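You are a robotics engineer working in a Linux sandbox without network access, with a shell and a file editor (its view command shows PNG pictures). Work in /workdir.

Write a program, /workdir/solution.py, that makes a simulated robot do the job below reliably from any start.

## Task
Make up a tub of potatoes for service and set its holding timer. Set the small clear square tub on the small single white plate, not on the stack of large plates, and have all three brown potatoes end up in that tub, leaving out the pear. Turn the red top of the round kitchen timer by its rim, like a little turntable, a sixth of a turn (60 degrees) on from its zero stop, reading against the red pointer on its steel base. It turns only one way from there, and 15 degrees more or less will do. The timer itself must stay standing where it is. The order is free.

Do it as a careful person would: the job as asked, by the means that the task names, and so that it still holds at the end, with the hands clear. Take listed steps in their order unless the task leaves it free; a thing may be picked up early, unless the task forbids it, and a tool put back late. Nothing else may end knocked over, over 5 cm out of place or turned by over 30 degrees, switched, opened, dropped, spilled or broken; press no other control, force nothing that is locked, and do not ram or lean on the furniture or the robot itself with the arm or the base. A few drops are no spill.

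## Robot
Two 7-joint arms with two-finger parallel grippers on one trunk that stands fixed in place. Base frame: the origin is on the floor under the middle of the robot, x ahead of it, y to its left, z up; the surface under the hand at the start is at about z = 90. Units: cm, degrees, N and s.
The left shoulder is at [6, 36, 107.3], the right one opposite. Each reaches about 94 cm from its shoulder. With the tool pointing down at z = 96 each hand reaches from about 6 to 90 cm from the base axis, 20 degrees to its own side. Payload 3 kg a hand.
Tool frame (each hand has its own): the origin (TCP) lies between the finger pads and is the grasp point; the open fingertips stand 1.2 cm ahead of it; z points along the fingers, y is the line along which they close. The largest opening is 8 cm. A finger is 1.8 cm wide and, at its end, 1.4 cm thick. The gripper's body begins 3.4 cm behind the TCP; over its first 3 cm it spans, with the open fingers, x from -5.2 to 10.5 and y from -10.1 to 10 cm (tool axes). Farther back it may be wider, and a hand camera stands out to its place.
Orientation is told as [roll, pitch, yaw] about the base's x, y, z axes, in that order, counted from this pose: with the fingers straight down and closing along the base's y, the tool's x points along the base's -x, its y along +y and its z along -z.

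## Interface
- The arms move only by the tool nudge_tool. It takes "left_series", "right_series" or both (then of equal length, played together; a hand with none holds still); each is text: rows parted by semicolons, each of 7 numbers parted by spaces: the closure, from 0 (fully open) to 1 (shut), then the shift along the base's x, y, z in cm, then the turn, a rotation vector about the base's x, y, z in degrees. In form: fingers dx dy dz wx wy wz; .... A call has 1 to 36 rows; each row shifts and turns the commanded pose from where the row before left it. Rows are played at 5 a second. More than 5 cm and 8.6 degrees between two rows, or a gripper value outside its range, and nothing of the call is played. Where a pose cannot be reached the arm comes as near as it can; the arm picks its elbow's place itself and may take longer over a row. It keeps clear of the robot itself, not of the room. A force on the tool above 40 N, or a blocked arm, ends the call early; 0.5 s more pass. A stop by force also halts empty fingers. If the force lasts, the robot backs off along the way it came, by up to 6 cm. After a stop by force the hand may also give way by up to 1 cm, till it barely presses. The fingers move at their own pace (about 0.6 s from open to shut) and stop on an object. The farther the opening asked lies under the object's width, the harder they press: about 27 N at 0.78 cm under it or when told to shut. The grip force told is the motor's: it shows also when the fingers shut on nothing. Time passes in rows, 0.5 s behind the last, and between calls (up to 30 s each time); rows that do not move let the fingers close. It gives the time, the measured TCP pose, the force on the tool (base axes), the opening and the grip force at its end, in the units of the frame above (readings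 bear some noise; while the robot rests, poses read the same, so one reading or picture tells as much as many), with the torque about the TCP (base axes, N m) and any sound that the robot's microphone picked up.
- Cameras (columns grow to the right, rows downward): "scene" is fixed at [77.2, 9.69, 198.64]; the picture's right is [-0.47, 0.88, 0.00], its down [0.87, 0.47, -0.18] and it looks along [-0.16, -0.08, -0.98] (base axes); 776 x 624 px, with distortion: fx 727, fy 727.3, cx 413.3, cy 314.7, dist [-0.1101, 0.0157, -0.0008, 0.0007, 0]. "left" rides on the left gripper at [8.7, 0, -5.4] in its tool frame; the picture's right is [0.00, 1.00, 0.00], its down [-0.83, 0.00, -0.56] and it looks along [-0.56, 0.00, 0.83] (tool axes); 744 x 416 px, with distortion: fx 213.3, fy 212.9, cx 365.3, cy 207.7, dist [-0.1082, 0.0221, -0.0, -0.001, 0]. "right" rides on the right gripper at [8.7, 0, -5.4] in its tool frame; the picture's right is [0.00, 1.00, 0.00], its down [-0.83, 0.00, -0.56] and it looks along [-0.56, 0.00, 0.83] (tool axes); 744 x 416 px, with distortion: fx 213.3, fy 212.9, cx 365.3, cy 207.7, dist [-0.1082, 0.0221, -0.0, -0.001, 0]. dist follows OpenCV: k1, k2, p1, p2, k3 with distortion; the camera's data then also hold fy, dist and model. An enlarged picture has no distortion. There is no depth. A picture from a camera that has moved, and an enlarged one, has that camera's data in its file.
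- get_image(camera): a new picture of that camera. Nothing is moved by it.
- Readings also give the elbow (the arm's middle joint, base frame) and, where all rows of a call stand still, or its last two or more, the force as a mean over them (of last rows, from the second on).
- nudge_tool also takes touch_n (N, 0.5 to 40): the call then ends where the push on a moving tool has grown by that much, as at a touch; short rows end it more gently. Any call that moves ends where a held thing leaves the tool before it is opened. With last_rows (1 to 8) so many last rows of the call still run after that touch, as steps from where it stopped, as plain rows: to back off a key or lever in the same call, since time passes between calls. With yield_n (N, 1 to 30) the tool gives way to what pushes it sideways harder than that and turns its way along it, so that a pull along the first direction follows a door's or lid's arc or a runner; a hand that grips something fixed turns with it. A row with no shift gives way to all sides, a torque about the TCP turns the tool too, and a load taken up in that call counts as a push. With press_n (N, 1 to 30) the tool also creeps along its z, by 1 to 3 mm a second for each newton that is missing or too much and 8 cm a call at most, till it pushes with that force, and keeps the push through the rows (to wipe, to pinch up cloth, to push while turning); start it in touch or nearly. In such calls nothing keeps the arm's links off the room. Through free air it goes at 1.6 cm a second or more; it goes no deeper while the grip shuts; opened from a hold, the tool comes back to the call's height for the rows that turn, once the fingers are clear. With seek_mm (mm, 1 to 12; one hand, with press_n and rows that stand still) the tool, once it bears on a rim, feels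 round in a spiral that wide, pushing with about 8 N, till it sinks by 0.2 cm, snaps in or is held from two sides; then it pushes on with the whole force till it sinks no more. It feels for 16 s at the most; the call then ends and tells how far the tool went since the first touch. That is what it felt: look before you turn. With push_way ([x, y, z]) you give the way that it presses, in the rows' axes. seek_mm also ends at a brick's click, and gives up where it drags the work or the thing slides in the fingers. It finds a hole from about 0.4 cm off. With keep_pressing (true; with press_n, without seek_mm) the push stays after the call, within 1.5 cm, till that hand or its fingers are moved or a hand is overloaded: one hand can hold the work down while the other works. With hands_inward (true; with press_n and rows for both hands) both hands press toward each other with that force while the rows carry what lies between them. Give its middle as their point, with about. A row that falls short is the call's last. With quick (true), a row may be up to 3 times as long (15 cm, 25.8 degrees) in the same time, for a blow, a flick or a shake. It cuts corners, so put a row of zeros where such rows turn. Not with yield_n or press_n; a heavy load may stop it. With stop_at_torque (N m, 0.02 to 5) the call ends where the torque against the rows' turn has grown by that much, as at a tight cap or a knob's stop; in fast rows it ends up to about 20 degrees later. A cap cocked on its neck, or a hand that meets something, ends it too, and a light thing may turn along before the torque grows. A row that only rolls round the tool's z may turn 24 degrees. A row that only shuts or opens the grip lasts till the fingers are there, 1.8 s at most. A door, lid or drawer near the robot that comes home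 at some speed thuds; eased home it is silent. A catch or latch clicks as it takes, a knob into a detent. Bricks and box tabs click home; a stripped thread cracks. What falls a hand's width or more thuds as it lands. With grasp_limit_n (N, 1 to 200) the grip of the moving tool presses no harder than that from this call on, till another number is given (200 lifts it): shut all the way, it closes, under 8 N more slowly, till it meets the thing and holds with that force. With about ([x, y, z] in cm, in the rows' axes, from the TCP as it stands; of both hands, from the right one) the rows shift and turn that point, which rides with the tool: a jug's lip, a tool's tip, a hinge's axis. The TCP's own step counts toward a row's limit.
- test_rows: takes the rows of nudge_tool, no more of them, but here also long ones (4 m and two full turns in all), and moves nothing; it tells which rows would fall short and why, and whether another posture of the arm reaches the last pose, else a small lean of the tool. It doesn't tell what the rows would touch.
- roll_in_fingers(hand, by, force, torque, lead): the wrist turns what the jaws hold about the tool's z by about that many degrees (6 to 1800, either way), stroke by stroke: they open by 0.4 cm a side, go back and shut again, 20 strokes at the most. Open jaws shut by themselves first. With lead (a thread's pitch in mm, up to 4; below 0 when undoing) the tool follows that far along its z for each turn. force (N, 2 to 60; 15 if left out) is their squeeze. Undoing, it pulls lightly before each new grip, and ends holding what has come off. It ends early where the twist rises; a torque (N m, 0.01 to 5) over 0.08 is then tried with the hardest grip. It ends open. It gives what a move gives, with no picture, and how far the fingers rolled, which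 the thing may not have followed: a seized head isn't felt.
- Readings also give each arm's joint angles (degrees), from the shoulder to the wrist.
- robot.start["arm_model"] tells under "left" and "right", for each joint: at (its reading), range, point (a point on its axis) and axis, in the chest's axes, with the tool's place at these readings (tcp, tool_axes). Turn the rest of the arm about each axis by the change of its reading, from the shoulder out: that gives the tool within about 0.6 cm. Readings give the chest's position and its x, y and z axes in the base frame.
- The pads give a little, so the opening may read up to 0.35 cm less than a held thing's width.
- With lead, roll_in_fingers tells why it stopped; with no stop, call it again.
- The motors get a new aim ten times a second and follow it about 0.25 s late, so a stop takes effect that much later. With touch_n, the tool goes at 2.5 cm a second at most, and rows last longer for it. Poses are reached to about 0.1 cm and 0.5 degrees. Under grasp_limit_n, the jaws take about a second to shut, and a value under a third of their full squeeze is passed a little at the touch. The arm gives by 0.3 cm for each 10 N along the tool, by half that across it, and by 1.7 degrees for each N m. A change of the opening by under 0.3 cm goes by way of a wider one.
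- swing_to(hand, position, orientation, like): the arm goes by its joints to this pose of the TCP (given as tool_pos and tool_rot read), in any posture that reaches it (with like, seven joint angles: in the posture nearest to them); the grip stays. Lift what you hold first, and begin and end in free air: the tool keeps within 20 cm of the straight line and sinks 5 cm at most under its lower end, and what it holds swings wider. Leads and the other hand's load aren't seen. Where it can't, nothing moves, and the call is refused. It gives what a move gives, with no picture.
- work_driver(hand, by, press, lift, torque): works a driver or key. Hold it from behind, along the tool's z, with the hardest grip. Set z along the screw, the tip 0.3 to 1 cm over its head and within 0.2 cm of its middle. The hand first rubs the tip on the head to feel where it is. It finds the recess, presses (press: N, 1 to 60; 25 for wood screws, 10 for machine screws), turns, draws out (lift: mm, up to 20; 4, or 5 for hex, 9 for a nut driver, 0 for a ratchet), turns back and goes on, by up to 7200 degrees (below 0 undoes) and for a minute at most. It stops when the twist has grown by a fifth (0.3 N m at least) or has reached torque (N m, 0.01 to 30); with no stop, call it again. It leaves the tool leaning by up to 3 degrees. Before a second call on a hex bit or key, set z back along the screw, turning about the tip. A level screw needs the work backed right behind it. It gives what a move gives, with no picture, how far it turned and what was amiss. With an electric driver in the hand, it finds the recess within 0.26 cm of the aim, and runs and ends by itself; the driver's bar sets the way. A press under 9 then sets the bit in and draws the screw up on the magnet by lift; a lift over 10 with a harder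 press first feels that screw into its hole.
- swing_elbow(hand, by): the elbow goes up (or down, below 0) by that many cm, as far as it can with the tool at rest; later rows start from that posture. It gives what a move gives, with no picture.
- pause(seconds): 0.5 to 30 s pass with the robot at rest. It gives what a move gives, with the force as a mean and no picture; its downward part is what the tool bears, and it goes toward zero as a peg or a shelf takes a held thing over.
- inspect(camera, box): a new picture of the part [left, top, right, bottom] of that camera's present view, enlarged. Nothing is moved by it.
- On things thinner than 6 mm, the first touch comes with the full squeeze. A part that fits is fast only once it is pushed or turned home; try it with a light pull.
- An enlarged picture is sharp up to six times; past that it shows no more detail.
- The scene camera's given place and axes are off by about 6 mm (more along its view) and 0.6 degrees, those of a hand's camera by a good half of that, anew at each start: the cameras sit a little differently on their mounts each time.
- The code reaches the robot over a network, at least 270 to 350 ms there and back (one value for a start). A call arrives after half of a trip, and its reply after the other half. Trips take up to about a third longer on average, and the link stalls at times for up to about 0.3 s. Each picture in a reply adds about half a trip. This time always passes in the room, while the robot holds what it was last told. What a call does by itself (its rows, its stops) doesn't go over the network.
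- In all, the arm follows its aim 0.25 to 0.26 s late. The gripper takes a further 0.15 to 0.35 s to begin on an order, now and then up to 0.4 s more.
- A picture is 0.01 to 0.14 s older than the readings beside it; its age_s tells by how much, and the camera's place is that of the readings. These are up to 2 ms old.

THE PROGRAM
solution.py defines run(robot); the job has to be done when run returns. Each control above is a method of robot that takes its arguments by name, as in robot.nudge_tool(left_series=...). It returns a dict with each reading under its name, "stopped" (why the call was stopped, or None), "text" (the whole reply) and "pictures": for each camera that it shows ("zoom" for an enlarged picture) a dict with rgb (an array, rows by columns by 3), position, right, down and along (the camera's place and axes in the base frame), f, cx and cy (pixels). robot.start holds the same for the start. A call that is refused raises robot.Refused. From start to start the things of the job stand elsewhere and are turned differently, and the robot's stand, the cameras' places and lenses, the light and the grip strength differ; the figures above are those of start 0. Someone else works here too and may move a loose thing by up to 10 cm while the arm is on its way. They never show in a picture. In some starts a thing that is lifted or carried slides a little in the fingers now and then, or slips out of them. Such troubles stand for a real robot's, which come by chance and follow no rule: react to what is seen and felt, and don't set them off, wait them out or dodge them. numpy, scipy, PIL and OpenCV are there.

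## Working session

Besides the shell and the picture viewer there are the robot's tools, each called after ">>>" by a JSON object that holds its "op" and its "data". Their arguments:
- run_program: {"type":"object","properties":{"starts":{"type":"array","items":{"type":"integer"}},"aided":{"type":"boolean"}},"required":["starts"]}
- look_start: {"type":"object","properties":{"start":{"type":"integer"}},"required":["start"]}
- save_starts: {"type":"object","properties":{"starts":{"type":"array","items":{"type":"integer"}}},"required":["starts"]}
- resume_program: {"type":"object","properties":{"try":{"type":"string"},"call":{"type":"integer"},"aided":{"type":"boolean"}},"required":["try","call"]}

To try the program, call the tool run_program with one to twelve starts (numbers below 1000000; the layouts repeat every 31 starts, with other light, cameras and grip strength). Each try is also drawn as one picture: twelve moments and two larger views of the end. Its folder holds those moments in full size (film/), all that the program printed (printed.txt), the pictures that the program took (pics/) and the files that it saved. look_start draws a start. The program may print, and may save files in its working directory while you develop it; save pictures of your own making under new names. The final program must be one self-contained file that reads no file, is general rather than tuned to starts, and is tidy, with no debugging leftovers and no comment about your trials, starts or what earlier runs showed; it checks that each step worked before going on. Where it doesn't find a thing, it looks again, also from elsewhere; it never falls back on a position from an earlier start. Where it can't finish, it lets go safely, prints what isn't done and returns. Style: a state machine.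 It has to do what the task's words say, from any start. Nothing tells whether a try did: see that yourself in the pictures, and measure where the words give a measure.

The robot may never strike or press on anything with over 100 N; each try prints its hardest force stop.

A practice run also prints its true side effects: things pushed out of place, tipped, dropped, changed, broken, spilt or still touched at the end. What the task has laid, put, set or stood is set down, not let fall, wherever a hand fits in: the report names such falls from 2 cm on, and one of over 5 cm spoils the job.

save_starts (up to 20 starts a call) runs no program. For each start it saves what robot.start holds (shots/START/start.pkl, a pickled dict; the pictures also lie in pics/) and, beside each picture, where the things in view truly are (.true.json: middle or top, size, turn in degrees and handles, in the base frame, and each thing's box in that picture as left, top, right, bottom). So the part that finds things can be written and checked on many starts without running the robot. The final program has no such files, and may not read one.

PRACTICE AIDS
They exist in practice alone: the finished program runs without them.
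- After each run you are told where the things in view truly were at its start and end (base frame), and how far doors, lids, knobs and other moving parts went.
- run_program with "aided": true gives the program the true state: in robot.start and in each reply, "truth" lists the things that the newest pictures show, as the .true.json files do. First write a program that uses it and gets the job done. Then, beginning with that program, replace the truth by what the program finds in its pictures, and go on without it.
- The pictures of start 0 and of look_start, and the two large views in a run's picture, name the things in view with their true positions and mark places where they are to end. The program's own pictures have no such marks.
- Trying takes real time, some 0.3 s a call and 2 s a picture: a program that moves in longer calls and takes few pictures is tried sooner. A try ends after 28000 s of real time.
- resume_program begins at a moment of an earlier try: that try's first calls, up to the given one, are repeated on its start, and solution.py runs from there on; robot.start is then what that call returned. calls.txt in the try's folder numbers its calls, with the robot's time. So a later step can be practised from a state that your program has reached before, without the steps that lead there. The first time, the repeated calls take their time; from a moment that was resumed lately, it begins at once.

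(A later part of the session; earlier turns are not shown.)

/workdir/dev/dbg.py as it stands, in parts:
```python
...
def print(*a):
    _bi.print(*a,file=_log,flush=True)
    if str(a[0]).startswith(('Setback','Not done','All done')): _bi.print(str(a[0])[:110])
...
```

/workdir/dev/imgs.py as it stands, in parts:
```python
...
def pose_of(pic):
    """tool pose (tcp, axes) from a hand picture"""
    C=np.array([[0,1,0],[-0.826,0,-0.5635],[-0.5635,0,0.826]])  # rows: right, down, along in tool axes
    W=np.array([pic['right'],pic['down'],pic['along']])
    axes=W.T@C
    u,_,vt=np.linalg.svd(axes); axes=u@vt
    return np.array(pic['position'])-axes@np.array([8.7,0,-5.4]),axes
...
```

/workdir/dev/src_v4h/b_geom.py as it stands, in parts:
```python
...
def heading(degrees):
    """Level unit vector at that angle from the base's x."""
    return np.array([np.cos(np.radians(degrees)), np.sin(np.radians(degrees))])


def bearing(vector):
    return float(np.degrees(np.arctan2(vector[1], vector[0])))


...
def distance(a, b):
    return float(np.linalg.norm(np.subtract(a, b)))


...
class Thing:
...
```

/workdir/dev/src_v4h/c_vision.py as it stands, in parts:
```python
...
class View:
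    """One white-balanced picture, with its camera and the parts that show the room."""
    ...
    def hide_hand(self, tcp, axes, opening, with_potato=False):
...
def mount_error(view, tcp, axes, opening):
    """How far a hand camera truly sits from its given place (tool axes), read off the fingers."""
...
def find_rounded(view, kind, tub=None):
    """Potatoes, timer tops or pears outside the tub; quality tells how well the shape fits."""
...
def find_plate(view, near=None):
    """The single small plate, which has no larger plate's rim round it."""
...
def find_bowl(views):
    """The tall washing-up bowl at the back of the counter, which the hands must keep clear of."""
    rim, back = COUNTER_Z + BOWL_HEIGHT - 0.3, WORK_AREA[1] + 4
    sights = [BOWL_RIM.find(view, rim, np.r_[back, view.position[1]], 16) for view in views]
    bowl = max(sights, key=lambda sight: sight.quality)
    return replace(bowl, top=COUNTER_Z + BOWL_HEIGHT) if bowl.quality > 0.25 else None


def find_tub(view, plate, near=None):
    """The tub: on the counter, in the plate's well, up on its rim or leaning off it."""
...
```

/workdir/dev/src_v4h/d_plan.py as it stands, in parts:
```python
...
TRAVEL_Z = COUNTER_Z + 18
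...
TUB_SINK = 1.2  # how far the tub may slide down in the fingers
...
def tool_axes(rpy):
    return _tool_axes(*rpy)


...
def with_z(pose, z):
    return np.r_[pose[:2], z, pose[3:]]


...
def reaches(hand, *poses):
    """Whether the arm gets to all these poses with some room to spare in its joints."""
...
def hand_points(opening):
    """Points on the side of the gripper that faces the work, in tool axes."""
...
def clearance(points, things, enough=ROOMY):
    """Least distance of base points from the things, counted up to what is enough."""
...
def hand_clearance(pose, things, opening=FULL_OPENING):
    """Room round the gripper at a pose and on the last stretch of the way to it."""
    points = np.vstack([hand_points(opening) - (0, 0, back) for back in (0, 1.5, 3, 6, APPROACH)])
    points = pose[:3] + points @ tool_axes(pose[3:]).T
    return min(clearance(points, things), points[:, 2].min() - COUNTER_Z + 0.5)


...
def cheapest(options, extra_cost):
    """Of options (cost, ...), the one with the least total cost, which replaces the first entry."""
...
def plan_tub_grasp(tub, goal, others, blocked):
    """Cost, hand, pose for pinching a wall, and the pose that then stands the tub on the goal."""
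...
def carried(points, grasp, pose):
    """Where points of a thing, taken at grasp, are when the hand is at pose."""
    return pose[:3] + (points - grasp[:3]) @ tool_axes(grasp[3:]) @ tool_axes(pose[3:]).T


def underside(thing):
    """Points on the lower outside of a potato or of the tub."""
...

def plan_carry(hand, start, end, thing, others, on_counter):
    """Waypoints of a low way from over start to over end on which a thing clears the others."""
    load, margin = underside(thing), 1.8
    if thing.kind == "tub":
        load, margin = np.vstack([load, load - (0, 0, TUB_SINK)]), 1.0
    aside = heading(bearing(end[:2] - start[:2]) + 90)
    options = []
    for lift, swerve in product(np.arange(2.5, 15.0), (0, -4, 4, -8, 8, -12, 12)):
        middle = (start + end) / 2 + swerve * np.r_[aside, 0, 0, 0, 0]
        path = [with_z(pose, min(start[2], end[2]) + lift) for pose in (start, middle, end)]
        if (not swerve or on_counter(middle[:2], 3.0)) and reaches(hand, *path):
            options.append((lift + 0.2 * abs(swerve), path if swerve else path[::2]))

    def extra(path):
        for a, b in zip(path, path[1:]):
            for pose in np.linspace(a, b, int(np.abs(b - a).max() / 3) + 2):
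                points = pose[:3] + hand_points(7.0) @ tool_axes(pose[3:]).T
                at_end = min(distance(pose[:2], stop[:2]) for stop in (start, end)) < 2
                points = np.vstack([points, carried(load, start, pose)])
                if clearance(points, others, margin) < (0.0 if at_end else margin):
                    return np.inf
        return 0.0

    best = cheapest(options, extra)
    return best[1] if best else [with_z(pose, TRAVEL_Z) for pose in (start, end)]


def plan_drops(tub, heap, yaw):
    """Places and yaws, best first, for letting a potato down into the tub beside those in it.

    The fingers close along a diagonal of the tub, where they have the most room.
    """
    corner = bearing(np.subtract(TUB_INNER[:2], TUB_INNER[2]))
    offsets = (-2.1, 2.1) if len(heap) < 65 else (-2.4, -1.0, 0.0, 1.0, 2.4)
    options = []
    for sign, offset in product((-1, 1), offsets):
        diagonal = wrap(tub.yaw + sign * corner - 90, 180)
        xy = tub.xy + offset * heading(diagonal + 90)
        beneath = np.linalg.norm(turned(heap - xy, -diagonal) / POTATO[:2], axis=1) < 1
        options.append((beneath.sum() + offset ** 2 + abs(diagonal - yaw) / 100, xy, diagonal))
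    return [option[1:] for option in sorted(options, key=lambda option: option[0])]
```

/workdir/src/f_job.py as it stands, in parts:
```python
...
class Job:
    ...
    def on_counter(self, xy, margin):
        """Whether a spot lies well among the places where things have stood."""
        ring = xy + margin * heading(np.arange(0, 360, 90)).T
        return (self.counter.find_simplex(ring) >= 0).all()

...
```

```bash
cd /workdir; cat dev/lib.py; cat dev/imgs.py; cat dev/build.sh; sed -n 1,80p dev/dbg.py; grep -n "def find_bowl" -A32 src/c_vision.py; grep -n "^class View" -A40 src/c_vision.py
```

```text
import glob
exec(''.join(open(f).read() for f in sorted(glob.glob('/workdir/src/*.py'))))
R0=np.diag([-1.,1.,-1.])
def rotm(rpy): return Rotation.from_euler('xyz',rpy,degrees=True).as_matrix()@R0
def calview(d,c):
    v=View(d['pictures'][c])
    if c!='scene':
        p=np.array(d[c+'_tool_pos']); R=rotm(d[c+'_tool_rot'])
        e,q=mount_error(v,p,R,8.0); v.position=v.position+R@e; v.q=q; v.hide_hand(p,R,8.0)
    return v
import pickle,glob,re,os
import numpy as np
import lib
def pose_of(pic):
    """tool pose (tcp, axes) from a hand picture"""
    C=np.array([[0,1,0],[-0.826,0,-0.5635],[-0.5635,0,0.826]])  # rows: right, down, along in tool axes
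    W=np.array([pic['right'],pic['down'],pic['along']])
    axes=W.T@C
    u,_,vt=np.linalg.svd(axes); axes=u@vt
    return np.array(pic['position'])-axes@np.array([8.7,0,-5.4]),axes
_open={}
def openings(run):
    if run not in _open:
        o={}; cur={'l':8.0,'r':8.0}
        f=f'/workdir/runs/{run}/log.txt'
        for l in open(f if os.path.exists(f) else f'/workdir/runs/{run}/printed.txt'):
            m=re.match(r'\s+\[(\d+)\] t\S+ ([lr]) .* w([\d.]+)',l)
            if m: cur[m.group(2)]=float(m.group(3))
            m=re.match(r'\s+\[(\d+)\] image ([lr])',l)
            if m: o[int(m.group(1))]=cur[m.group(2)]
        _open[run]=o
    return _open[run]
def get(run,n):
    r=pickle.load(open(f'/workdir/runs/{run}/img{n:03d}.pkl','rb'))
    cam=list(r['pictures'])[0]; pic=r['pictures'][cam]
    if cam in('zoom','scene'): return cam,pic,r.get('truth')
    mount=pickle.load(open(f'/workdir/runs/{run}/mount.pkl','rb'))[cam]
    tcp,axes=pose_of(pic)
    v=lib.View(pic,axes@mount); v.hide_hand(tcp,axes,openings(run)[n]); v.tcp=tcp; v.axes=axes; v.opening=openings(run)[n]
    return cam,v,r.get('truth')
def named(truth,name): return [t for t in truth if t['name']==name]
def ortho(v,xy,z,half=14,step=0.07,img=None):
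    g=lib.Grid.around(xy,half,step)
    im=v.sample(lib.at_height(g.xy,z),v.rgb if img is None else img)[0]
    return np.ascontiguousarray(np.clip(im,0,255).astype(np.uint8)),g
cd /workdir; cat src/*.py > solution.py; [ -n "$1" ] && cat dev/dbg.py >> solution.py; [ -n "$2" ] && cat dev/$2.py >> solution.py; python3 -m py_compile solution.py && wc -l solution.py


# ---- development logging
import pickle as _pk, time as _tm, builtins as _bi
_log=open('log.txt','w')
def print(*a):
    _bi.print(*a,file=_log,flush=True)
    if str(a[0]).startswith(('Setback','Not done','All done')): _bi.print(str(a[0])[:110])
class _Spy:
    def __init__(s, r): s._r=r; s.start=r.start; s.Refused=r.Refused; s.n=0; s.truth=None
    def __getattr__(s, name):
        f=getattr(s._r,name)
        def g(**kw):
            rep=f(**kw); s.n+=1
            if name in('nudge_tool','swing_to'):
                h=kw.get('hand') or ('left' if 'left_series' in kw else 'right')
                j=rep[h+'_joint angles']
                print(f"   [{s.n}] t{rep['time']} {h[0]} {rep[h+'_tool_pos']} {rep[h+'_tool_rot']} F{rep[h+'_force']} T{rep[h+'_wrist_torque']} w{rep[h+'_gripper_width']} q{j[0]:.0f},{j[1]:.0f},{j[2]:.0f}", 'SWING' if name=='swing_to' else {k:v for k,v in kw.items() if 'series' not in k} or '', (rep['stopped'] or '')[:250], rep.get('sound',''))
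                extra=[l for l in rep['text'].split('\n') if not l.startswith(('time','left_','right_','chest','left joints','right joints','stopped in'))]
                if extra: print('      TEXT',extra)
            if name in('get_image','inspect'):
                s.truth=rep.get('truth')
                _pk.dump({k:v for k,v in rep.items()},open(f'img{s.n:03d}.pkl','wb'))
                if name=='get_image': print(f"   [{s.n}] image {kw['camera']}", ' '.join(f"{t['name'].split()[-1]}{t['centre']}y{t.get('yaw',t.get('now'))}t{t.get('tilt','')}".replace(' ','') for t in (s.truth or []) if t['name'] in('clear tub','side plate','potato','dial','kitchen timer','pear')))
            return rep
        return g
def run(robot):
    job=Job(_Spy(robot))
    for name in [n for n in dir(Job) if n in 'begin survey decide recover search grasp_tub place_tub check_tub grasp_potato relay_potato load_potato push_potato read_scale turn_timer finish'.split()]:
        def wrapm(f,name=name):
            def g():
                t=_tm.process_time(); print('STATE',name,'| loaded',job.loaded,'heap',len(job.heap),'|',' '.join(f"{k.kind}({k.xy[0]:.1f},{k.xy[1]:.1f},{k.yaw:.0f},q{k.quality:.2f})" for k in job.things() if name!='survey' or k.kind in('tub','plate')))
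                try: return f()
                finally:
                    print('   cpu %.1f'%(_tm.process_time()-t))
                    if name=='begin': _pk.dump({h:a.mount_error for h,a in job.arms.items()},open('mount.pkl','wb'))
            return g
        setattr(job,name,wrapm(getattr(job,name)))
    job.run()
316:def find_bowl(views):
317-    """The tall washing-up bowl at the back of the counter, which the hands must keep clear of."""
318-    rim, back = COUNTER_Z + BOWL_HEIGHT - 0.3, WORK_AREA[1] + 4
319-    sights = [BOWL_RIM.find(view, rim, np.r_[back, view.position[1]], 16) for view in views]
320-    bowl = max(sights, key=lambda sight: sight.quality)
321-    return replace(bowl, top=COUNTER_Z + BOWL_HEIGHT) if bowl.quality > 0.25 else None
322-
323-
324-def find_tub(view, plate, near=None):
325-    """The tub: on the counter, in the plate's well, up on its rim or leaning off it."""
326-    rim = COUNTER_Z + TUB_HEIGHT - TUB_FLANGE
327-    sights = [TUB_RIM.find(view, rim, near)]
328-    if plate:
329-        apart = [distance(xy, plate.xy) for xy in (sights[0].xy, near) if xy is not None]
330-        if apart[0] < PLATE_RADIUS + 5:
331-            sights[0].quality = 0.0
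332-        if min(apart) < PLATE_RADIUS + 7 or sights[0].quality < TUB_SURE:
333-            sights += [TUB_RIM.find(view, rim + TUB_SEAT, plate.xy, 5.0),
334-                       TUB_RIM.find(view, rim + PLATE_HEIGHT, plate.xy, PLATE_RADIUS)]
335-        if max(sight.quality for sight in sights) < TUB_SURE:
336-            sights += [TUB_RIM.find(view, rim + 1.3, plate.xy + 14 * outward, 5.0, -0.23 * outward)
337-                       for outward in heading(np.arange(0, 360, 45)).T]
338-    tub = max(sights, key=lambda sight: sight.quality)
339-    tub.top += TUB_FLANGE
340-    return tub if tub.quality > TUB_SEEN else None
341-
342-
343-def tub_stands(view, plate, tub):
344-    """Whether the tub is still at its known place; there, and so turned, a faint match will do."""
345-    sight = find_tub(view, plate, tub.xy)
346-    if sight:
347-        return distance(sight.xy, tub.xy) < MOVED
348-    sight = TUB_RIM.find(view, tub.top - TUB_FLANGE, tub.xy, 1.0, tub.slope)
26:class View:
27-    """One white-balanced picture, with its camera and the parts that show the room."""
28-
29-    HUES = {"potato": (19, 50), "timer": (-16, 14), "pear": (55, 100)}
30-
31-    def __init__(self, picture, shift=0.0):
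32-        self.camera = picture
33-        self.position = np.asarray(picture["position"], float) + shift
34-        rgb = picture["rgb"].astype(np.float32)
35-        grey = rgb.mean(axis=2)
36-        neutral = (grey > 25) & (rgb.max(axis=2) < 240) & (np.ptp(rgb, axis=2) < 0.4 * grey)
37-        if neutral.any():
38-            rgb /= np.median(rgb[neutral] / grey[neutral][:, None], axis=0)
39-        self.rgb, self.grey = rgb, rgb.mean(axis=2)
40-        self.hsv = cv2.cvtColor(cv2.GaussianBlur(rgb, (0, 0), 0.8) / 255, cv2.COLOR_RGB2HSV)
41-        self.open = np.ones(grey.shape, np.float32)
42-
43-    def covered(self, points):
44-        """Mask of the pixels that the convex body with these corners covers."""
45-        mask = np.zeros(self.open.shape, np.uint8)
46-        pixels = self.project(points)
47-        pixels = pixels[pixels[:, 0] > -999].astype(np.int32)
48-        if len(pixels) > 2:
49-            cv2.fillConvexPoly(mask, cv2.convexHull(pixels), 1)
50-        return mask > 0
51-
52-    def hide_hand(self, tcp, axes, opening, with_potato=False):
53-        bodies = [[(x, side * (opening / 2 + y), z) for x in (-1.1, 1.1)
54-                   for y, z in ((-0.1, 1.3), (1.6, 1.3), (3.0, -2.2), (3.0, -3.4), (0.8, -3.4))]
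55-                  for side in (-1, 1)]
56-        if with_potato:
57-            bodies.append([*product((-5, 5), (-2.5, 2.5), (-1.6, 2.5)),
58-                           *product((-3, 3), (-3.6, 3.6), (-2.8, 3.6))])
59-        for body in bodies:
60-            self.open[self.covered(tcp + np.array(body) @ axes.T)] = 0
61-        self.open[int(self.project(tcp + axes @ (1.8, 0.0, -3.0))[1]):] = 0
62-
63-    def shows(self, xy, radius, z):
64-        """Whether most of a level disc lies in open view."""
65-        disc = xy + radius * heading(np.arange(0, 360, 30)).T
66-        return self.sample(at_height(disc, z)[None], self.open)[0].mean() > 0.7
```

```bash
cd /workdir; ls runs/026_start3361/film; cat runs/026_start3361/pics/028_right.json; ls shots/$((3361%31))/ shots/$((3361%31))/pics; cat shots/$((3361%31))/pics/*scene*.true.json | head -c 3000
```

```text
00_0s.png
01_18s.png
02_45s.png
03_68s.png
04_98s.png
05_122s.png
06_153s.png
07_185s.png
08_231s.png
09_277s.png
10_349s.png
11_401s.png
{"position": [66.61, -7.74, 114.5], "right": [0.0035, 1.0, 0.0037], "down": [0.8267, -0.0049, 0.5626], "along": [0.5626, 0.001, -0.8267], "f": 213.3, "cx": 365.3, "cy": 207.7, "fy": 212.9, "dist": [-0.1082, 0.0221, -0.0, -0.001, 0], "model": "radial", "age_s": 0.022}shots/13/:
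pics
start.pkl

shots/13/pics:
000_left.json
000_left.png
000_left.true.json
000_right.json
000_right.png
000_right.true.json
000_scene.json
000_scene.png
000_scene.true.json
{"time_s": 0.0, "things": [{"name": "clear tub", "centre": [65.5, -4.1, 95.0], "size": [17.6, 16.2, 10.0], "yaw": -89.0, "tilt": 0, "foot_top_z": [90.0, 100.0], "box": [398, 342, 553, 498]}, {"name": "side plate", "centre": [64.0, -26.0, 91.0], "size": [20.0, 19.7, 2.0], "yaw": -180.0, "tilt": 0, "foot_top_z": [90.0, 92.0], "box": [286, 465, 431, 615]}, {"name": "potato", "centre": [74.0, 13.0, 92.6], "size": [9.1, 6.6, 5.3], "yaw": -180.0, "tilt": 0, "foot_top_z": [90.0, 95.3], "box": [560, 349, 619, 409]}, {"name": "potato", "centre": [60.0, 23.9, 92.6], "size": [9.1, 6.5, 5.3], "yaw": 104.0, "tilt": 0, "foot_top_z": [90.0, 95.3], "box": [537, 242, 587, 297]}, {"name": "potato", "centre": [72.0, 27.0, 92.6], "size": [9.2, 6.4, 5.2], "yaw": -180.0, "tilt": 0, "foot_top_z": [90.0, 95.2], "box": [606, 277, 665, 330]}, {"name": "dial", "centre": [57.5, 12.6, 94.8], "moves": "turns", "axis": [0.0, 0.0, -1.0], "pivot": [57.5, 12.6, 93.9], "now": 0.0, "shut_open": [0.0, 355.0], "box": [483, 285, 525, 327]}, {"name": "pear", "centre": [60.0, 37.0, 94.9], "size": [6.9, 6.8, 9.7], "yaw": 180.0, "tilt": 0, "foot_top_z": [90.0, 99.7], "box": [590, 183, 636, 232]}, {"name": "kitchen timer", "centre": [57.5, 12.6, 91.7], "size": [6.2, 6.2, 3.4], "yaw": -123.0, "tilt": 0, "foot_top_z": [90.0, 93.4], "box": [481, 306, 522, 334]}]}
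```

```bash
cd /workdir; cat > dev/t61.py <<'E'
import sys; sys.path.insert(0,'dev')
import lib, json, numpy as np
from lib import *
from PIL import Image
from imgs import pose_of
run='runs/026_start3361'
def pic(n):
    j=json.load(open(f'{run}/pics/{n}.json')); j['rgb']=np.array(Image.open(f'{run}/pics/{n}.png').convert('RGB')); return j
mount={}
for h in('left','right'):
    p=pic(f'000_{h}'); t,a=pose_of(p); e,q=mount_error(View(p),t,a,8.0); mount[h]=e; print(h,e.round(2),q)
def view(n,op=8.0):
    p=pic(n); t,a=pose_of(p); v=View(p,a@mount[n.split('_')[1]]); v.hide_hand(t,a,op); return v
for a,b in(('003_left','004_right'),('023_left','024_right'),('051_left','052_right'),('070_left','071_right'),('213_left','214_right')):
    bw=find_bowl([view(a),view(b)]); print(b,'bowl',bw and (bw.xy.round(2),round(bw.yaw,1),round(bw.quality,2)))
bowl=find_bowl([view('003_left'),view('004_right')])
plate=find_plate(view('004_right'),None); print('plate',plate)
t0=find_tub(view('010_right'),plate,np.array([65.5,-4.1])); print(t0)
tub=find_tub(view('028_right'),plate,np.array([71,-8.])); print(tub)
v=view('024_right'); vl=view('023_left')
oth=[plate,bowl]+[t for k in('potato','timer','pear') for t in find_rounded(vl,k,tub) if t.quality>.45]
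pl=plan_tub_grasp(tub,plate.xy,oth,[]); print(pl)
_,hand,grasp,goal=pl
print('hand room',hand_clearance(grasp,[bowl],6.0))
load=underside(tub)
for dz in(0,1,2,2.5,3,4,5,8): print('lift',dz,'room to bowl',round(clearance(load+(0,0,dz),[bowl],5),2))
print(plan_carry(hand,grasp,goal,tub,oth,lambda xy,m:True))
E
python3 dev/t61.py
```

```text
left [-0.04  0.17 -0.09] 1.1420792
right [ 0.38 -0.02 -0.23] 1.1681546
004_right bowl (array([ 94.9 , -18.81]), 0.0, np.float64(0.47))
024_right bowl (array([ 95.05, -18.78]), 0.0, np.float64(0.46))
052_right bowl (array([ 96.62, -18.82]), 0.0, np.float64(0.48))
071_right bowl (array([ 96.68, -18.85]), 0.0, np.float64(0.48))
214_right bowl (array([ 96.5 , -18.84]), 0.0, np.float64(0.47))
plate Thing(kind='plate', xy=array([ 64.45 , -25.925]), yaw=0.0, top=np.float64(91.9), quality=np.float64(0.7133876684401369), slope=(0.0, 0.0))
Thing(kind='tub', xy=array([65.625, -4.025]), yaw=np.float64(-88.775), top=np.float64(100.0), quality=np.float64(0.7086983695205884), slope=(0.0, 0.0))
Thing(kind='tub', xy=array([71.55 , -7.875]), yaw=np.float64(-89.65), top=np.float64(100.0), quality=np.float64(0.8176882243439466), slope=(0.0, 0.0))
(np.float64(-0.6856797620752044), 'right', array([ 71.59398202, -15.07486566,  98.        ,   5.        ,
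         0.        ,   0.35      ]), array([ 64.45 , -33.125,  99.   ,   5.   ,   0.   ,   0.   ]))
hand room 0.9908619307425504
lift 0 room to bowl 0.82
lift 1 room to bowl 0.82
lift 2 room to bowl 0.4
lift 2.5 room to bowl -0.1
lift 3 room to bowl -0.6
lift 4 room to bowl -1.4
lift 5 room to bowl -0.4
lift 8 room to bowl -0.06
[array([ 71.59398202, -15.07486566, 108.5       ,   5.        ,
         0.        ,   0.35      ]), array([ 64.45 , -33.125, 108.5  ,   5.   ,   0.   ,   0.   ])]
```

```bash
cd /workdir; cat dev/ed.py; python3 - <<'E'
p='src/d_plan.py'; s=open(p).read()
old=s[s.index('def plan_carry('):s.index('def plan_drops(')]
new='''def way_out(grasp, load, others):
    """A waypoint that draws a held thing out from under the bowl's rim, if it lies there."""
    points = np.vstack([load, grasp[:3] + hand_points(7.0) @ tool_axes(grasp[3:]).T])
    column = np.vstack([points + (0, 0, lift) for lift in range(1, 13)])
    if clearance(column, [thing for thing in others if thing.kind == "bowl"]) > 0.6:
        return []
    shifts = [np.r_[length * way, 0.0] for length in range(1, 6)
              for way in heading(np.arange(0, 360, 30)).T]
    shift = max(shifts, key=lambda shift: clearance(column + shift, others)
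                - 0.1 * np.linalg.norm(shift))
    return [grasp + np.r_[shift[:2], 1.0, 0, 0, 0]]


def plan_carry(hand, grasp, end, thing, others, on_counter):
    """Waypoints of a low way from a grasp to over end on which a thing clears the others."""
    load, margin = underside(thing), 1.8
    out = way_out(grasp, load, others)
    start = out[0] if out else grasp
    if thing.kind == "tub":
        load, margin = np.vstack([load, load - (0, 0, TUB_SINK)]), 1.0
    aside = heading(bearing(end[:2] - start[:2]) + 90)
    options = []
    for lift, swerve in product(np.arange(2.5, 15.0), (0, -4, 4, -8, 8, -12, 12)):
        middle = (start + end) / 2 + swerve * np.r_[aside, 0, 0, 0, 0]
        path = [with_z(pose, min(grasp[2], end[2]) + lift) for pose in (start, middle, end)]
        if (not swerve or on_counter(middle[:2], 3.0)) and reaches(hand, *path):
            options.append((lift + 0.2 * abs(swerve), path if swerve else path[::2]))

    def extra(path):
        for a, b in zip(path, path[1:]):
            for pose in np.linspace(a, b, int(np.abs(b - a).max() / 3) + 2):
                points = pose[:3] + hand_points(7.0) @ tool_axes(pose[3:]).T
                at_end = min(distance(pose[:2], stop[:2]) for stop in (start, end)) < 2
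                points = np.vstack([points, carried(load, grasp, pose)])
                if clearance(points, others, margin) < (0.0 if at_end else margin):
                    return np.inf
        return 0.0

    best = cheapest(options, extra)
    return out + (best[1] if best else [with_z(pose, TRAVEL_Z) for pose in (start, end)])


'''
open(p,'w').write(s.replace(old,new))
E
python3 dev/t61.py | tail -8; ls dev; sed -n 1,40p dev/data.py
```

```text
def sub(path, old, new, count=1):
    path='/workdir/src/'+path
    s=open(path).read()
    assert old in s, (path, old)
    open(path,'w').write(s.replace(old,new,count))
def between(path, start, end, new):
    path='/workdir/src/'+path
    s=open(path).read()
    i=s.index(start); j=s.index(end,i) if end else len(s)
    open(path,'w').write(s[:i]+new+s[j:])
lift 2.5 room to bowl -0.1
lift 3 room to bowl -0.6
lift 4 room to bowl -1.4
lift 5 room to bowl -0.4
lift 8 room to bowl -0.06
[array([ 68.59398202, -15.07486566,  99.        ,   5.        ,
         0.        ,   0.35      ]), array([ 68.59398202, -15.07486566, 102.5       ,   5.        ,
         0.        ,   0.35      ]), array([ 64.45 , -33.125, 102.5  ,   5.   ,   0.   ,   0.   ])]
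base.py
blind.py
build.sh
chaos.py
data.py
dbg.py
e1.py
e2.py
e3.py
ed.py
ev.sh
imgs.py
lg.sh
lib.py
m2.py
mm.py
mont.py
orthos.pkl
solution_v4h.py
src_v3
src_v4c
src_v4d
src_v4e
src_v4f
src_v4h
summ.py
t1.py
t10.py
t11.py
t12.py
t13.py
t14.py
t15.py
t16.py
t17.py
t18.py
t19.py
t2.py
t20.py
t21.py
t22.py
t23.py
t3.py
t4.py
t5.py
t6.py
t61.py
t7.py
t8.py
t9.py
tubs.pkl
v2_dbg.py
import pickle, json, numpy as np
def load(s):
    d=pickle.load(open(f'/workdir/shots/{s}/start.pkl','rb'))
    th={}
    for c in ['scene','left','right']:
        for t in json.load(open(f'/workdir/shots/{s}/pics/000_{c}.true.json'))['things']:
            th[(t['name'],tuple(t['centre']))]=t
    return d,list(th.values())
```

```bash
cd /workdir; cat > dev/t62.py <<'E'
import sys; sys.path.insert(0,'dev')
import lib, data, numpy as np
from lib import *
rng=np.random.default_rng(0)
def scene(s):
    d,th=data.load(s)
    K={'clear tub':'tub','side plate':'plate','potato':'potato','pear':'pear','kitchen timer':'timer'}
    T=[]
    for t in th:
        if t['name'] in K:
            k=K[t['name']]; top={'tub':100,'plate':91.9,'potato':95.3,'pear':99.7,'timer':96.3}[k]
            xy=np.array(t['centre'][:2])
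            if all(distance(xy,o.xy)>1 for o in T): T.append(Thing(k,xy,t['yaw'],top))
    pl=[t for t in T if t.kind=='plate'][0]
    T.append(Thing('bowl',pl.xy+(30.6,7.2),0,105))
    return T
def worst(path,grasp,thing,others):
    load=underside(thing); w={}
    P=[grasp,*path]
    for a,b in zip(P,P[1:]):
        for pose in np.linspace(a,b,int(np.abs(b-a).max()/0.5)+2):
            pts=np.vstack([pose[:3]+hand_points(1.0)@tool_axes(pose[3:]).T,carried(load,grasp,pose)])
            for o in others: w[o.kind]=min(w.get(o.kind,9),clearance(pts,[o]))
    return {k:round(float(v),1) for k,v in w.items() if v<0.4}
n=trig=0
for s in range(31):
    T=scene(s); tub0=[t for t in T if t.kind=='tub'][0]; plate=[t for t in T if t.kind=='plate'][0]
    oth=[t for t in T if t is not tub0]
    for k in range(9):
        tub=tub0 if k==0 else replace(tub0,xy=tub0.xy+rng.uniform(5,10)*heading(rng.uniform(-80,80) if k<6 else rng.uniform(0,360)))
        rest=clearance(underside(tub),oth)
        if k and rest<0.1: continue
        pl=plan_tub_grasp(tub,plate.xy,oth,[])
        if not pl: print(s,k,'no grasp',tub.xy.round(1)); continue
        _,hand,g,goal=pl
        out=way_out(g,underside(tub),oth); n+=1; trig+=bool(out)
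        path=plan_carry(hand,g,goal,tub,oth,lambda xy,m:True)
        w=worst(path,g,tub,oth)
        if out or w: print(s,k,hand,'tub',tub.xy.round(1),'rest',round(rest,1),'out',(out[0]-g)[:2].round(1) if out else None,'z',round(path[-1][2],1),'yaw',round(g[5]),w)
print(n,trig)
E
time python3 dev/t62.py
```

```text
0 1 right tub [73.9 -8. ] rest 1.2 out [-1.  0.] z 102.5 yaw -1 {}
0 6 right tub [76.4 -2.9] rest 0.2 out [-3.5  2. ] z 102.5 yaw -1 {'bowl': 0.2}
0 7 right tub [76.4 -1.2] rest 0.6 out [-4.  0.] z 102.5 yaw -1 {}
1 1 right tub [70.4  1.6] rest 1.2 out [-1.7  1. ] z 102.5 yaw -2 {}
1 4 right tub [68.8  3.8] rest 0.3 out None z 102.5 yaw -2 {'potato': 0.3}
1 6 right tub [71.  -0.7] rest 1.2 out [-2.6  1.5] z 102.5 yaw -2 {}
2 1 right tub [75.6 -3.7] rest 0.8 out [-3.  0.] z 102.5 yaw 0 {}
2 3 right tub [74.5 -0.4] rest 0.6 out [-1.7 -1. ] z 102.5 yaw 0 {}
2 6 right tub [66.8 -0.2] rest 0.2 out None z 102.5 yaw 0 {'potato': 0.2}
3 1 right tub [74.2 -2.7] rest 1.2 out [-1.7  1. ] z 102.5 yaw 0 {}
3 5 right tub [75.9 -1.7] rest 0.8 out [-2.6  1.5] z 102.5 yaw 0 {}
3 8 right tub [66.2 -9.6] rest 0.4 out None z 102.5 yaw 0 {'plate': 0.4}
6 2 no grasp [81.9  0.4]
8 8 right tub [76.6  5.3] rest 1.0 out [-3.  0.] z 102.5 yaw 90 {}
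9 2 right tub [74.2  2.1] rest 1.2 out [-1.7  1. ] z 102.5 yaw 0 {}
9 3 right tub [75.3  3.6] rest 1.2 out [-2.6  1.5] z 102.5 yaw 90 {}
9 4 right tub [75.7 -3.9] rest 0.7 out [-3.  0.] z 102.5 yaw 0 {}
9 5 right tub [75.9  0.2] rest 0.5 out [-3.5  2. ] z 102.5 yaw 0 {}
11 4 right tub [71.1 -4.4] rest 0.3 out [-3.5  2. ] z 102.5 yaw 0 {'bowl': 0.3}
12 3 right tub [69.6  1.5] rest 0.9 out [-2.6 -1.5] z 102.5 yaw 0 {}
13 1 right tub [71.3  0.6] rest 1.2 out [-1.7  1. ] z 102.5 yaw 1 {}
13 2 right tub [71.1 -5.9] rest 0.9 out [-3.  0.] z 102.5 yaw 1 {}
13 3 right tub [69.8 -1. ] rest 1.2 out [-1.   1.7] z 102.5 yaw 1 {}
13 4 right tub [70.7 -5.7] rest 1.2 out [-2.6  1.5] z 102.5 yaw 1 {}
13 8 right tub [70.4 -1.8] rest 1.2 out [-1.7  1. ] z 102.5 yaw 1 {}
14 1 right tub [74.3  3. ] rest 1.2 out [-0.9  0.5] z 102.5 yaw 1 {}
14 4 right tub [74.1 -1.3] rest 1.2 out [-0.9  0.5] z 102.5 yaw 1 {}
15 2 right tub [76.5 -3.6] rest 0.2 out [-3.5  2. ] z 102.5 yaw 95 {'bowl': 0.2}
15 3 right tub [76.2 -0.5] rest 1.1 out [-2.6  1.5] z 102.5 yaw 95 {}
16 2 right tub [81.9 -0.8] rest 0.2 out [-4.3 -2.5] z 102.5 yaw 90 {'timer': 0.1, 'bowl': 0.2}
17 1 right tub [75.8  1.1] rest 0.6 out [-3.  0.] z 102.5 yaw 0 {}
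19 1 right tub [69.9  6.1] rest 0.3 out None z 102.5 yaw 6 {'potato': 0.3}
19 3 right tub [74.2 -4.1] rest 0.4 out [-2.6  1.5] z 102.5 yaw 6 {}
19 5 right tub [73.7 -1.6] rest 1.2 out [-1.7  1. ] z 102.5 yaw 6 {}
19 8 right tub [69.  -4.6] rest 0.3 out None z 102.5 yaw 6 {'plate': 0.3}
20 0 right tub [70.8 -2.5] rest 1.2 out [-2.  0.] z 102.5 yaw 0 {}
21 3 right tub [75.2 -4.2] rest 1.2 out [-2.6  1.5] z 102.5 yaw 0 {}
21 6 right tub [65.4 -9.8] rest 0.2 out None z 102.5 yaw 0 {'plate': 0.2}
22 2 right tub [ 80.9 -14.8] rest 0.4 out [-3.5  2. ] z 102.5 yaw 90 {'plate': 0.4}
22 6 right tub [75.7 -4.6] rest 0.3 out None z 102.5 yaw 0 {'potato': 0.3}
22 8 right tub [78.9 -4.6] rest 0.3 out None z 102.5 yaw 90 {'potato': 0.3}
23 3 right tub [75.7 -3.1] rest 0.8 out [-3.  0.] z 102.5 yaw 0 {}
23 5 right tub [76.  -9.2] rest 0.4 out [-3.5  2. ] z 102.5 yaw 0 {}
23 8 right tub [76.1  1.3] rest 1.2 out [-1.7  1. ] z 102.5 yaw 0 {}
24 2 right tub [74.9 -0.9] rest 1.2 out [-2.6  1.5] z 102.5 yaw 1 {}
24 3 right tub [76.   4.1] rest 1.0 out [-3.  0.] z 102.5 yaw 91 {}
24 4 right tub [74.9  5.8] rest 0.2 out [-1.7 -1. ] z 102.5 yaw 91 {'potato': 0.2}
24 7 right tub [75.5  4.2] rest 1.2 out [-3.  0.] z 102.5 yaw 91 {}
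27 4 no grasp [81.3  1.2]
28 2 no grasp [80.9  5. ]
29 1 right tub [74.3 -8.5] rest 1.2 out [-1.   1.7] z 102.5 yaw -4 {}
30 1 right tub [75.2 -3.8] rest 1.2 out [-2.6  1.5] z 102.5 yaw 4 {}
30 2 right tub [75.6 -8.3] rest 1.1 out [-2.6  1.5] z 102.5 yaw 4 {}
30 3 right tub [75.8 -1.4] rest 1.2 out [-2.6  1.5] z 102.5 yaw 4 {}
30 4 right tub [76.  -7.7] rest 0.7 out [-3.  0.] z 102.5 yaw 94 {}
30 5 right tub [76.5 -3.2] rest 0.3 out [-3.5  2. ] z 102.5 yaw 94 {'bowl': 0.3}
136 45
real	0m26.341s
user	0m25.883s
sys	0m0.266s
```

```bash
cd /workdir; cat > dev/t63.py <<'E'
import sys; sys.path.insert(0,'dev')
src=open('dev/t62.py').read(); exec(src[:src.index('n=trig=0')])
from collections import Counter
C=Counter()
for s in range(31):
    T=scene(s); tub0=[t for t in T if t.kind=='tub'][0]; plate=[t for t in T if t.kind=='plate'][0]
    oth=[t for t in T if t is not tub0]
    bad=[]
    for r in(5,7.5,10):
      for a in range(0,360,15):
        tub=replace(tub0,xy=tub0.xy+r*heading(a))
        if clearance(underside(tub),oth)<0.1 or tub.xy[0]<plate.xy[0]-6: continue
        C['n']+=1
        pl=plan_tub_grasp(tub,plate.xy,oth,[])
        if not pl:
            free=plan_tub_grasp(tub,plate.xy,[],[])
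            C['reach' if not free else 'room']+=1; bad.append((r,a,tuple(tub.xy.round(0)),'reach' if not free else 'room'))
    print(s,'tub',tub0.xy,'plate',plate.xy,[(r,a,w) for r,a,_,w in bad])
print(C)
E
time python3 dev/t63.py
```

```text
0 tub [67.3 -3.1] plate [ 69. -26.] []
1 tub [61.1  0.5] plate [ 64. -21.] []
2 tub [71. -7.] plate [ 69. -26.] []
3 tub [71. -7.] plate [ 69. -26.] []
4 tub [66. -7.] plate [ 64. -26.] []
5 tub [61.8  2.3] plate [ 69. -21.] []
6 tub [76. -7.] plate [ 74. -26.] [(10, 60, 'reach')]
7 tub [71. -2.] plate [ 69. -21.] []
8 tub [71. -2.] plate [ 69. -21.] []
9 tub [71. -2.] plate [ 69. -21.] []
10 tub [71. -7.] plate [ 69. -26.] []
11 tub [66. -7.] plate [ 64. -26.] []
12 tub [66. -2.] plate [ 64. -21.] []
13 tub [65.5 -4.1] plate [ 64. -26.] []
14 tub [65.6 -0.4] plate [ 69. -21.] []
15 tub [67.5 -3.1] plate [ 69. -26.] []
16 tub [76. -7.] plate [ 74. -26.] []
17 tub [71. -2.] plate [ 69. -21.] []
18 tub [67.9  0.5] plate [ 74. -21.] []
19 tub [65.1 -0.1] plate [ 69. -21.] []
20 tub [70.8 -2.5] plate [ 65.1 -24.1] []
21 tub [71. -7.] plate [ 69. -26.] []
22 tub [ 76. -12.] plate [ 74. -31.] []
23 tub [71. -7.] plate [ 69. -26.] []
24 tub [68.  -0.3] plate [ 69. -21.] []
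25 tub [63.4 -4. ] plate [ 69. -26.] []
26 tub [65.6 -4.9] plate [ 64. -26.] []
27 tub [76. -2.] plate [ 74. -21.] [(7.5, 45, 'reach'), (7.5, 60, 'reach'), (10, 60, 'reach'), (10, 75, 'reach')]
28 tub [76. -2.] plate [ 74. -21.] [(7.5, 45, 'reach'), (7.5, 60, 'reach')]
29 tub [ 65.7 -11.1] plate [ 69. -31.] []
30 tub [68.6 -5.3] plate [ 69. -26.] []
Counter({'n': 827, 'reach': 7})
real	0m19.751s
user	0m19.452s
sys	0m0.195s
```

```bash
cd /workdir; cat dev/ev.sh; grep -l . runs/*/log.txt | wc -l; python3 - <<'E'
import glob,re
import numpy as np
# how the tub was moved by someone else in the logged tries: successive overhead sights before the first grasp
for f in sorted(glob.glob('/workdir/runs/*/log.txt')):
    L=[l for l in open(f) if l.startswith('STATE')]
    P=[]
    for l in L:
        if l.startswith('STATE place_tub'): break
        m=re.search(r'tub\(([-\d.]+),([-\d.]+),([-\d]+)',l)
        if m: P.append([float(x) for x in m.groups()])
    P=np.array(P)
    if len(P) and np.hypot(*(P[-1]-P[0])[:2])>2.5: print(f.split('/')[-2],P[0],P[-1],(P[-1]-P[0]).round(1))
E
```

```text
# events of runs (prefixes): setbacks, sounds, slides (opening changes while shut)
python3 - "$@" <<'P'
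import sys,re,os,glob
for d in sorted(sum((glob.glob(f'/workdir/runs/{a}*') for a in sys.argv[1:]),[])):
    f=d+'/log.txt'; f=f if os.path.exists(f) else d+'/printed.txt'
    ev=[]; n=0; w0=None; st=''; rd=[]; heaps=[]
    for l in open(f):
        m=re.match(r'\s+\[(\d+)\] t\S+ ([lr]) .* w([\d.]+)',l)
        if l.startswith('STATE'):
            st=l.split()[1]
            h=re.search(r'loaded (\d) heap (\d+)',l).groups()
            if not heaps or heaps[-1]!=h: heaps.append(h)
        if m:
            n=int(m.group(1)); w=float(m.group(3))
            if 'grasp_limit' in l: w0=w
            elif w0 is not None:
                if w>w0+(0.45 if w0>3 else 0.75): w0=None
                elif abs(w-w0)>0.2: ev.append(f'[{n}] {st} slide {w0}->{w}'); w0=w
            if 'SWING' in l: ev.append(f'[{n}] swing')
        if re.match(r'Setback|Not done|All done|Traceback|The \w+ camera',l) or 'TEXT' in l: ev.append(f'[{n}] {st} '+l.strip()[:170])
        if l.startswith('The timer reads'): rd.append(l.split()[3])
    print('==',os.path.basename(d),'timer',*rd,'heaps',*[':'.join(h) for h in heaps[1:]]); print('\n'.join('   '+e for e in ev))
P
92
012_start3115 [ 67.1  -3.3 -84. ] [ 61.9  -4.1 -85. ] [-5.2 -0.8 -1. ]
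014_start3203 [71.1 -7.  -1. ] [63.5 -3.1  1. ] [-7.6  3.9  2. ]
017_start3215 [ 76.3 -12.    1. ] [78.8 -6.7 -1. ] [ 2.5  5.3 -2. ]
020_start3318 [61.2  0.8 88. ] [ 68.5   1.6 -88. ] [   7.3    0.8 -176. ]
022_start3341 [67.9 -0.4  1. ] [73.3 -3.4  1. ] [ 5.4 -3.   0. ]
025_start3358 [71.2 -7.  -0. ] [65.8 -2.5  1. ] [-5.4  4.5  1. ]
```

```bash
cd /workdir; python3 - <<'E'
import glob,re
import numpy as np
n=0
for f in sorted(glob.glob('/workdir/runs/*/log.txt')):
    L=[l for l in open(f) if l.startswith('STATE')]
    txt=open(f).read()
    n+=1
    for kind in('plate','timer','pear'):
        P=np.array([[float(x) for x in m.groups()] for l in L for m in [re.search(kind+r'\(([-\d.]+),([-\d.]+)',l)] if m])
        if len(P) and np.hypot(*(P-P[0]).T).max()>2.5: print(f.split('/')[-2],kind,P[0],P[np.hypot(*(P-P[0]).T).argmax()])
    for k in('potato','timer'):
        c=txt.count(f'the {k} is not seen where it was')
        if c: print(f.split('/')[-2],k,'not seen again x',c)
print(n)
E
```

```text
014_start3208 timer [62.5 15. ] [65.7  2.9]
017_start3210 potato not seen again x 2
92
```

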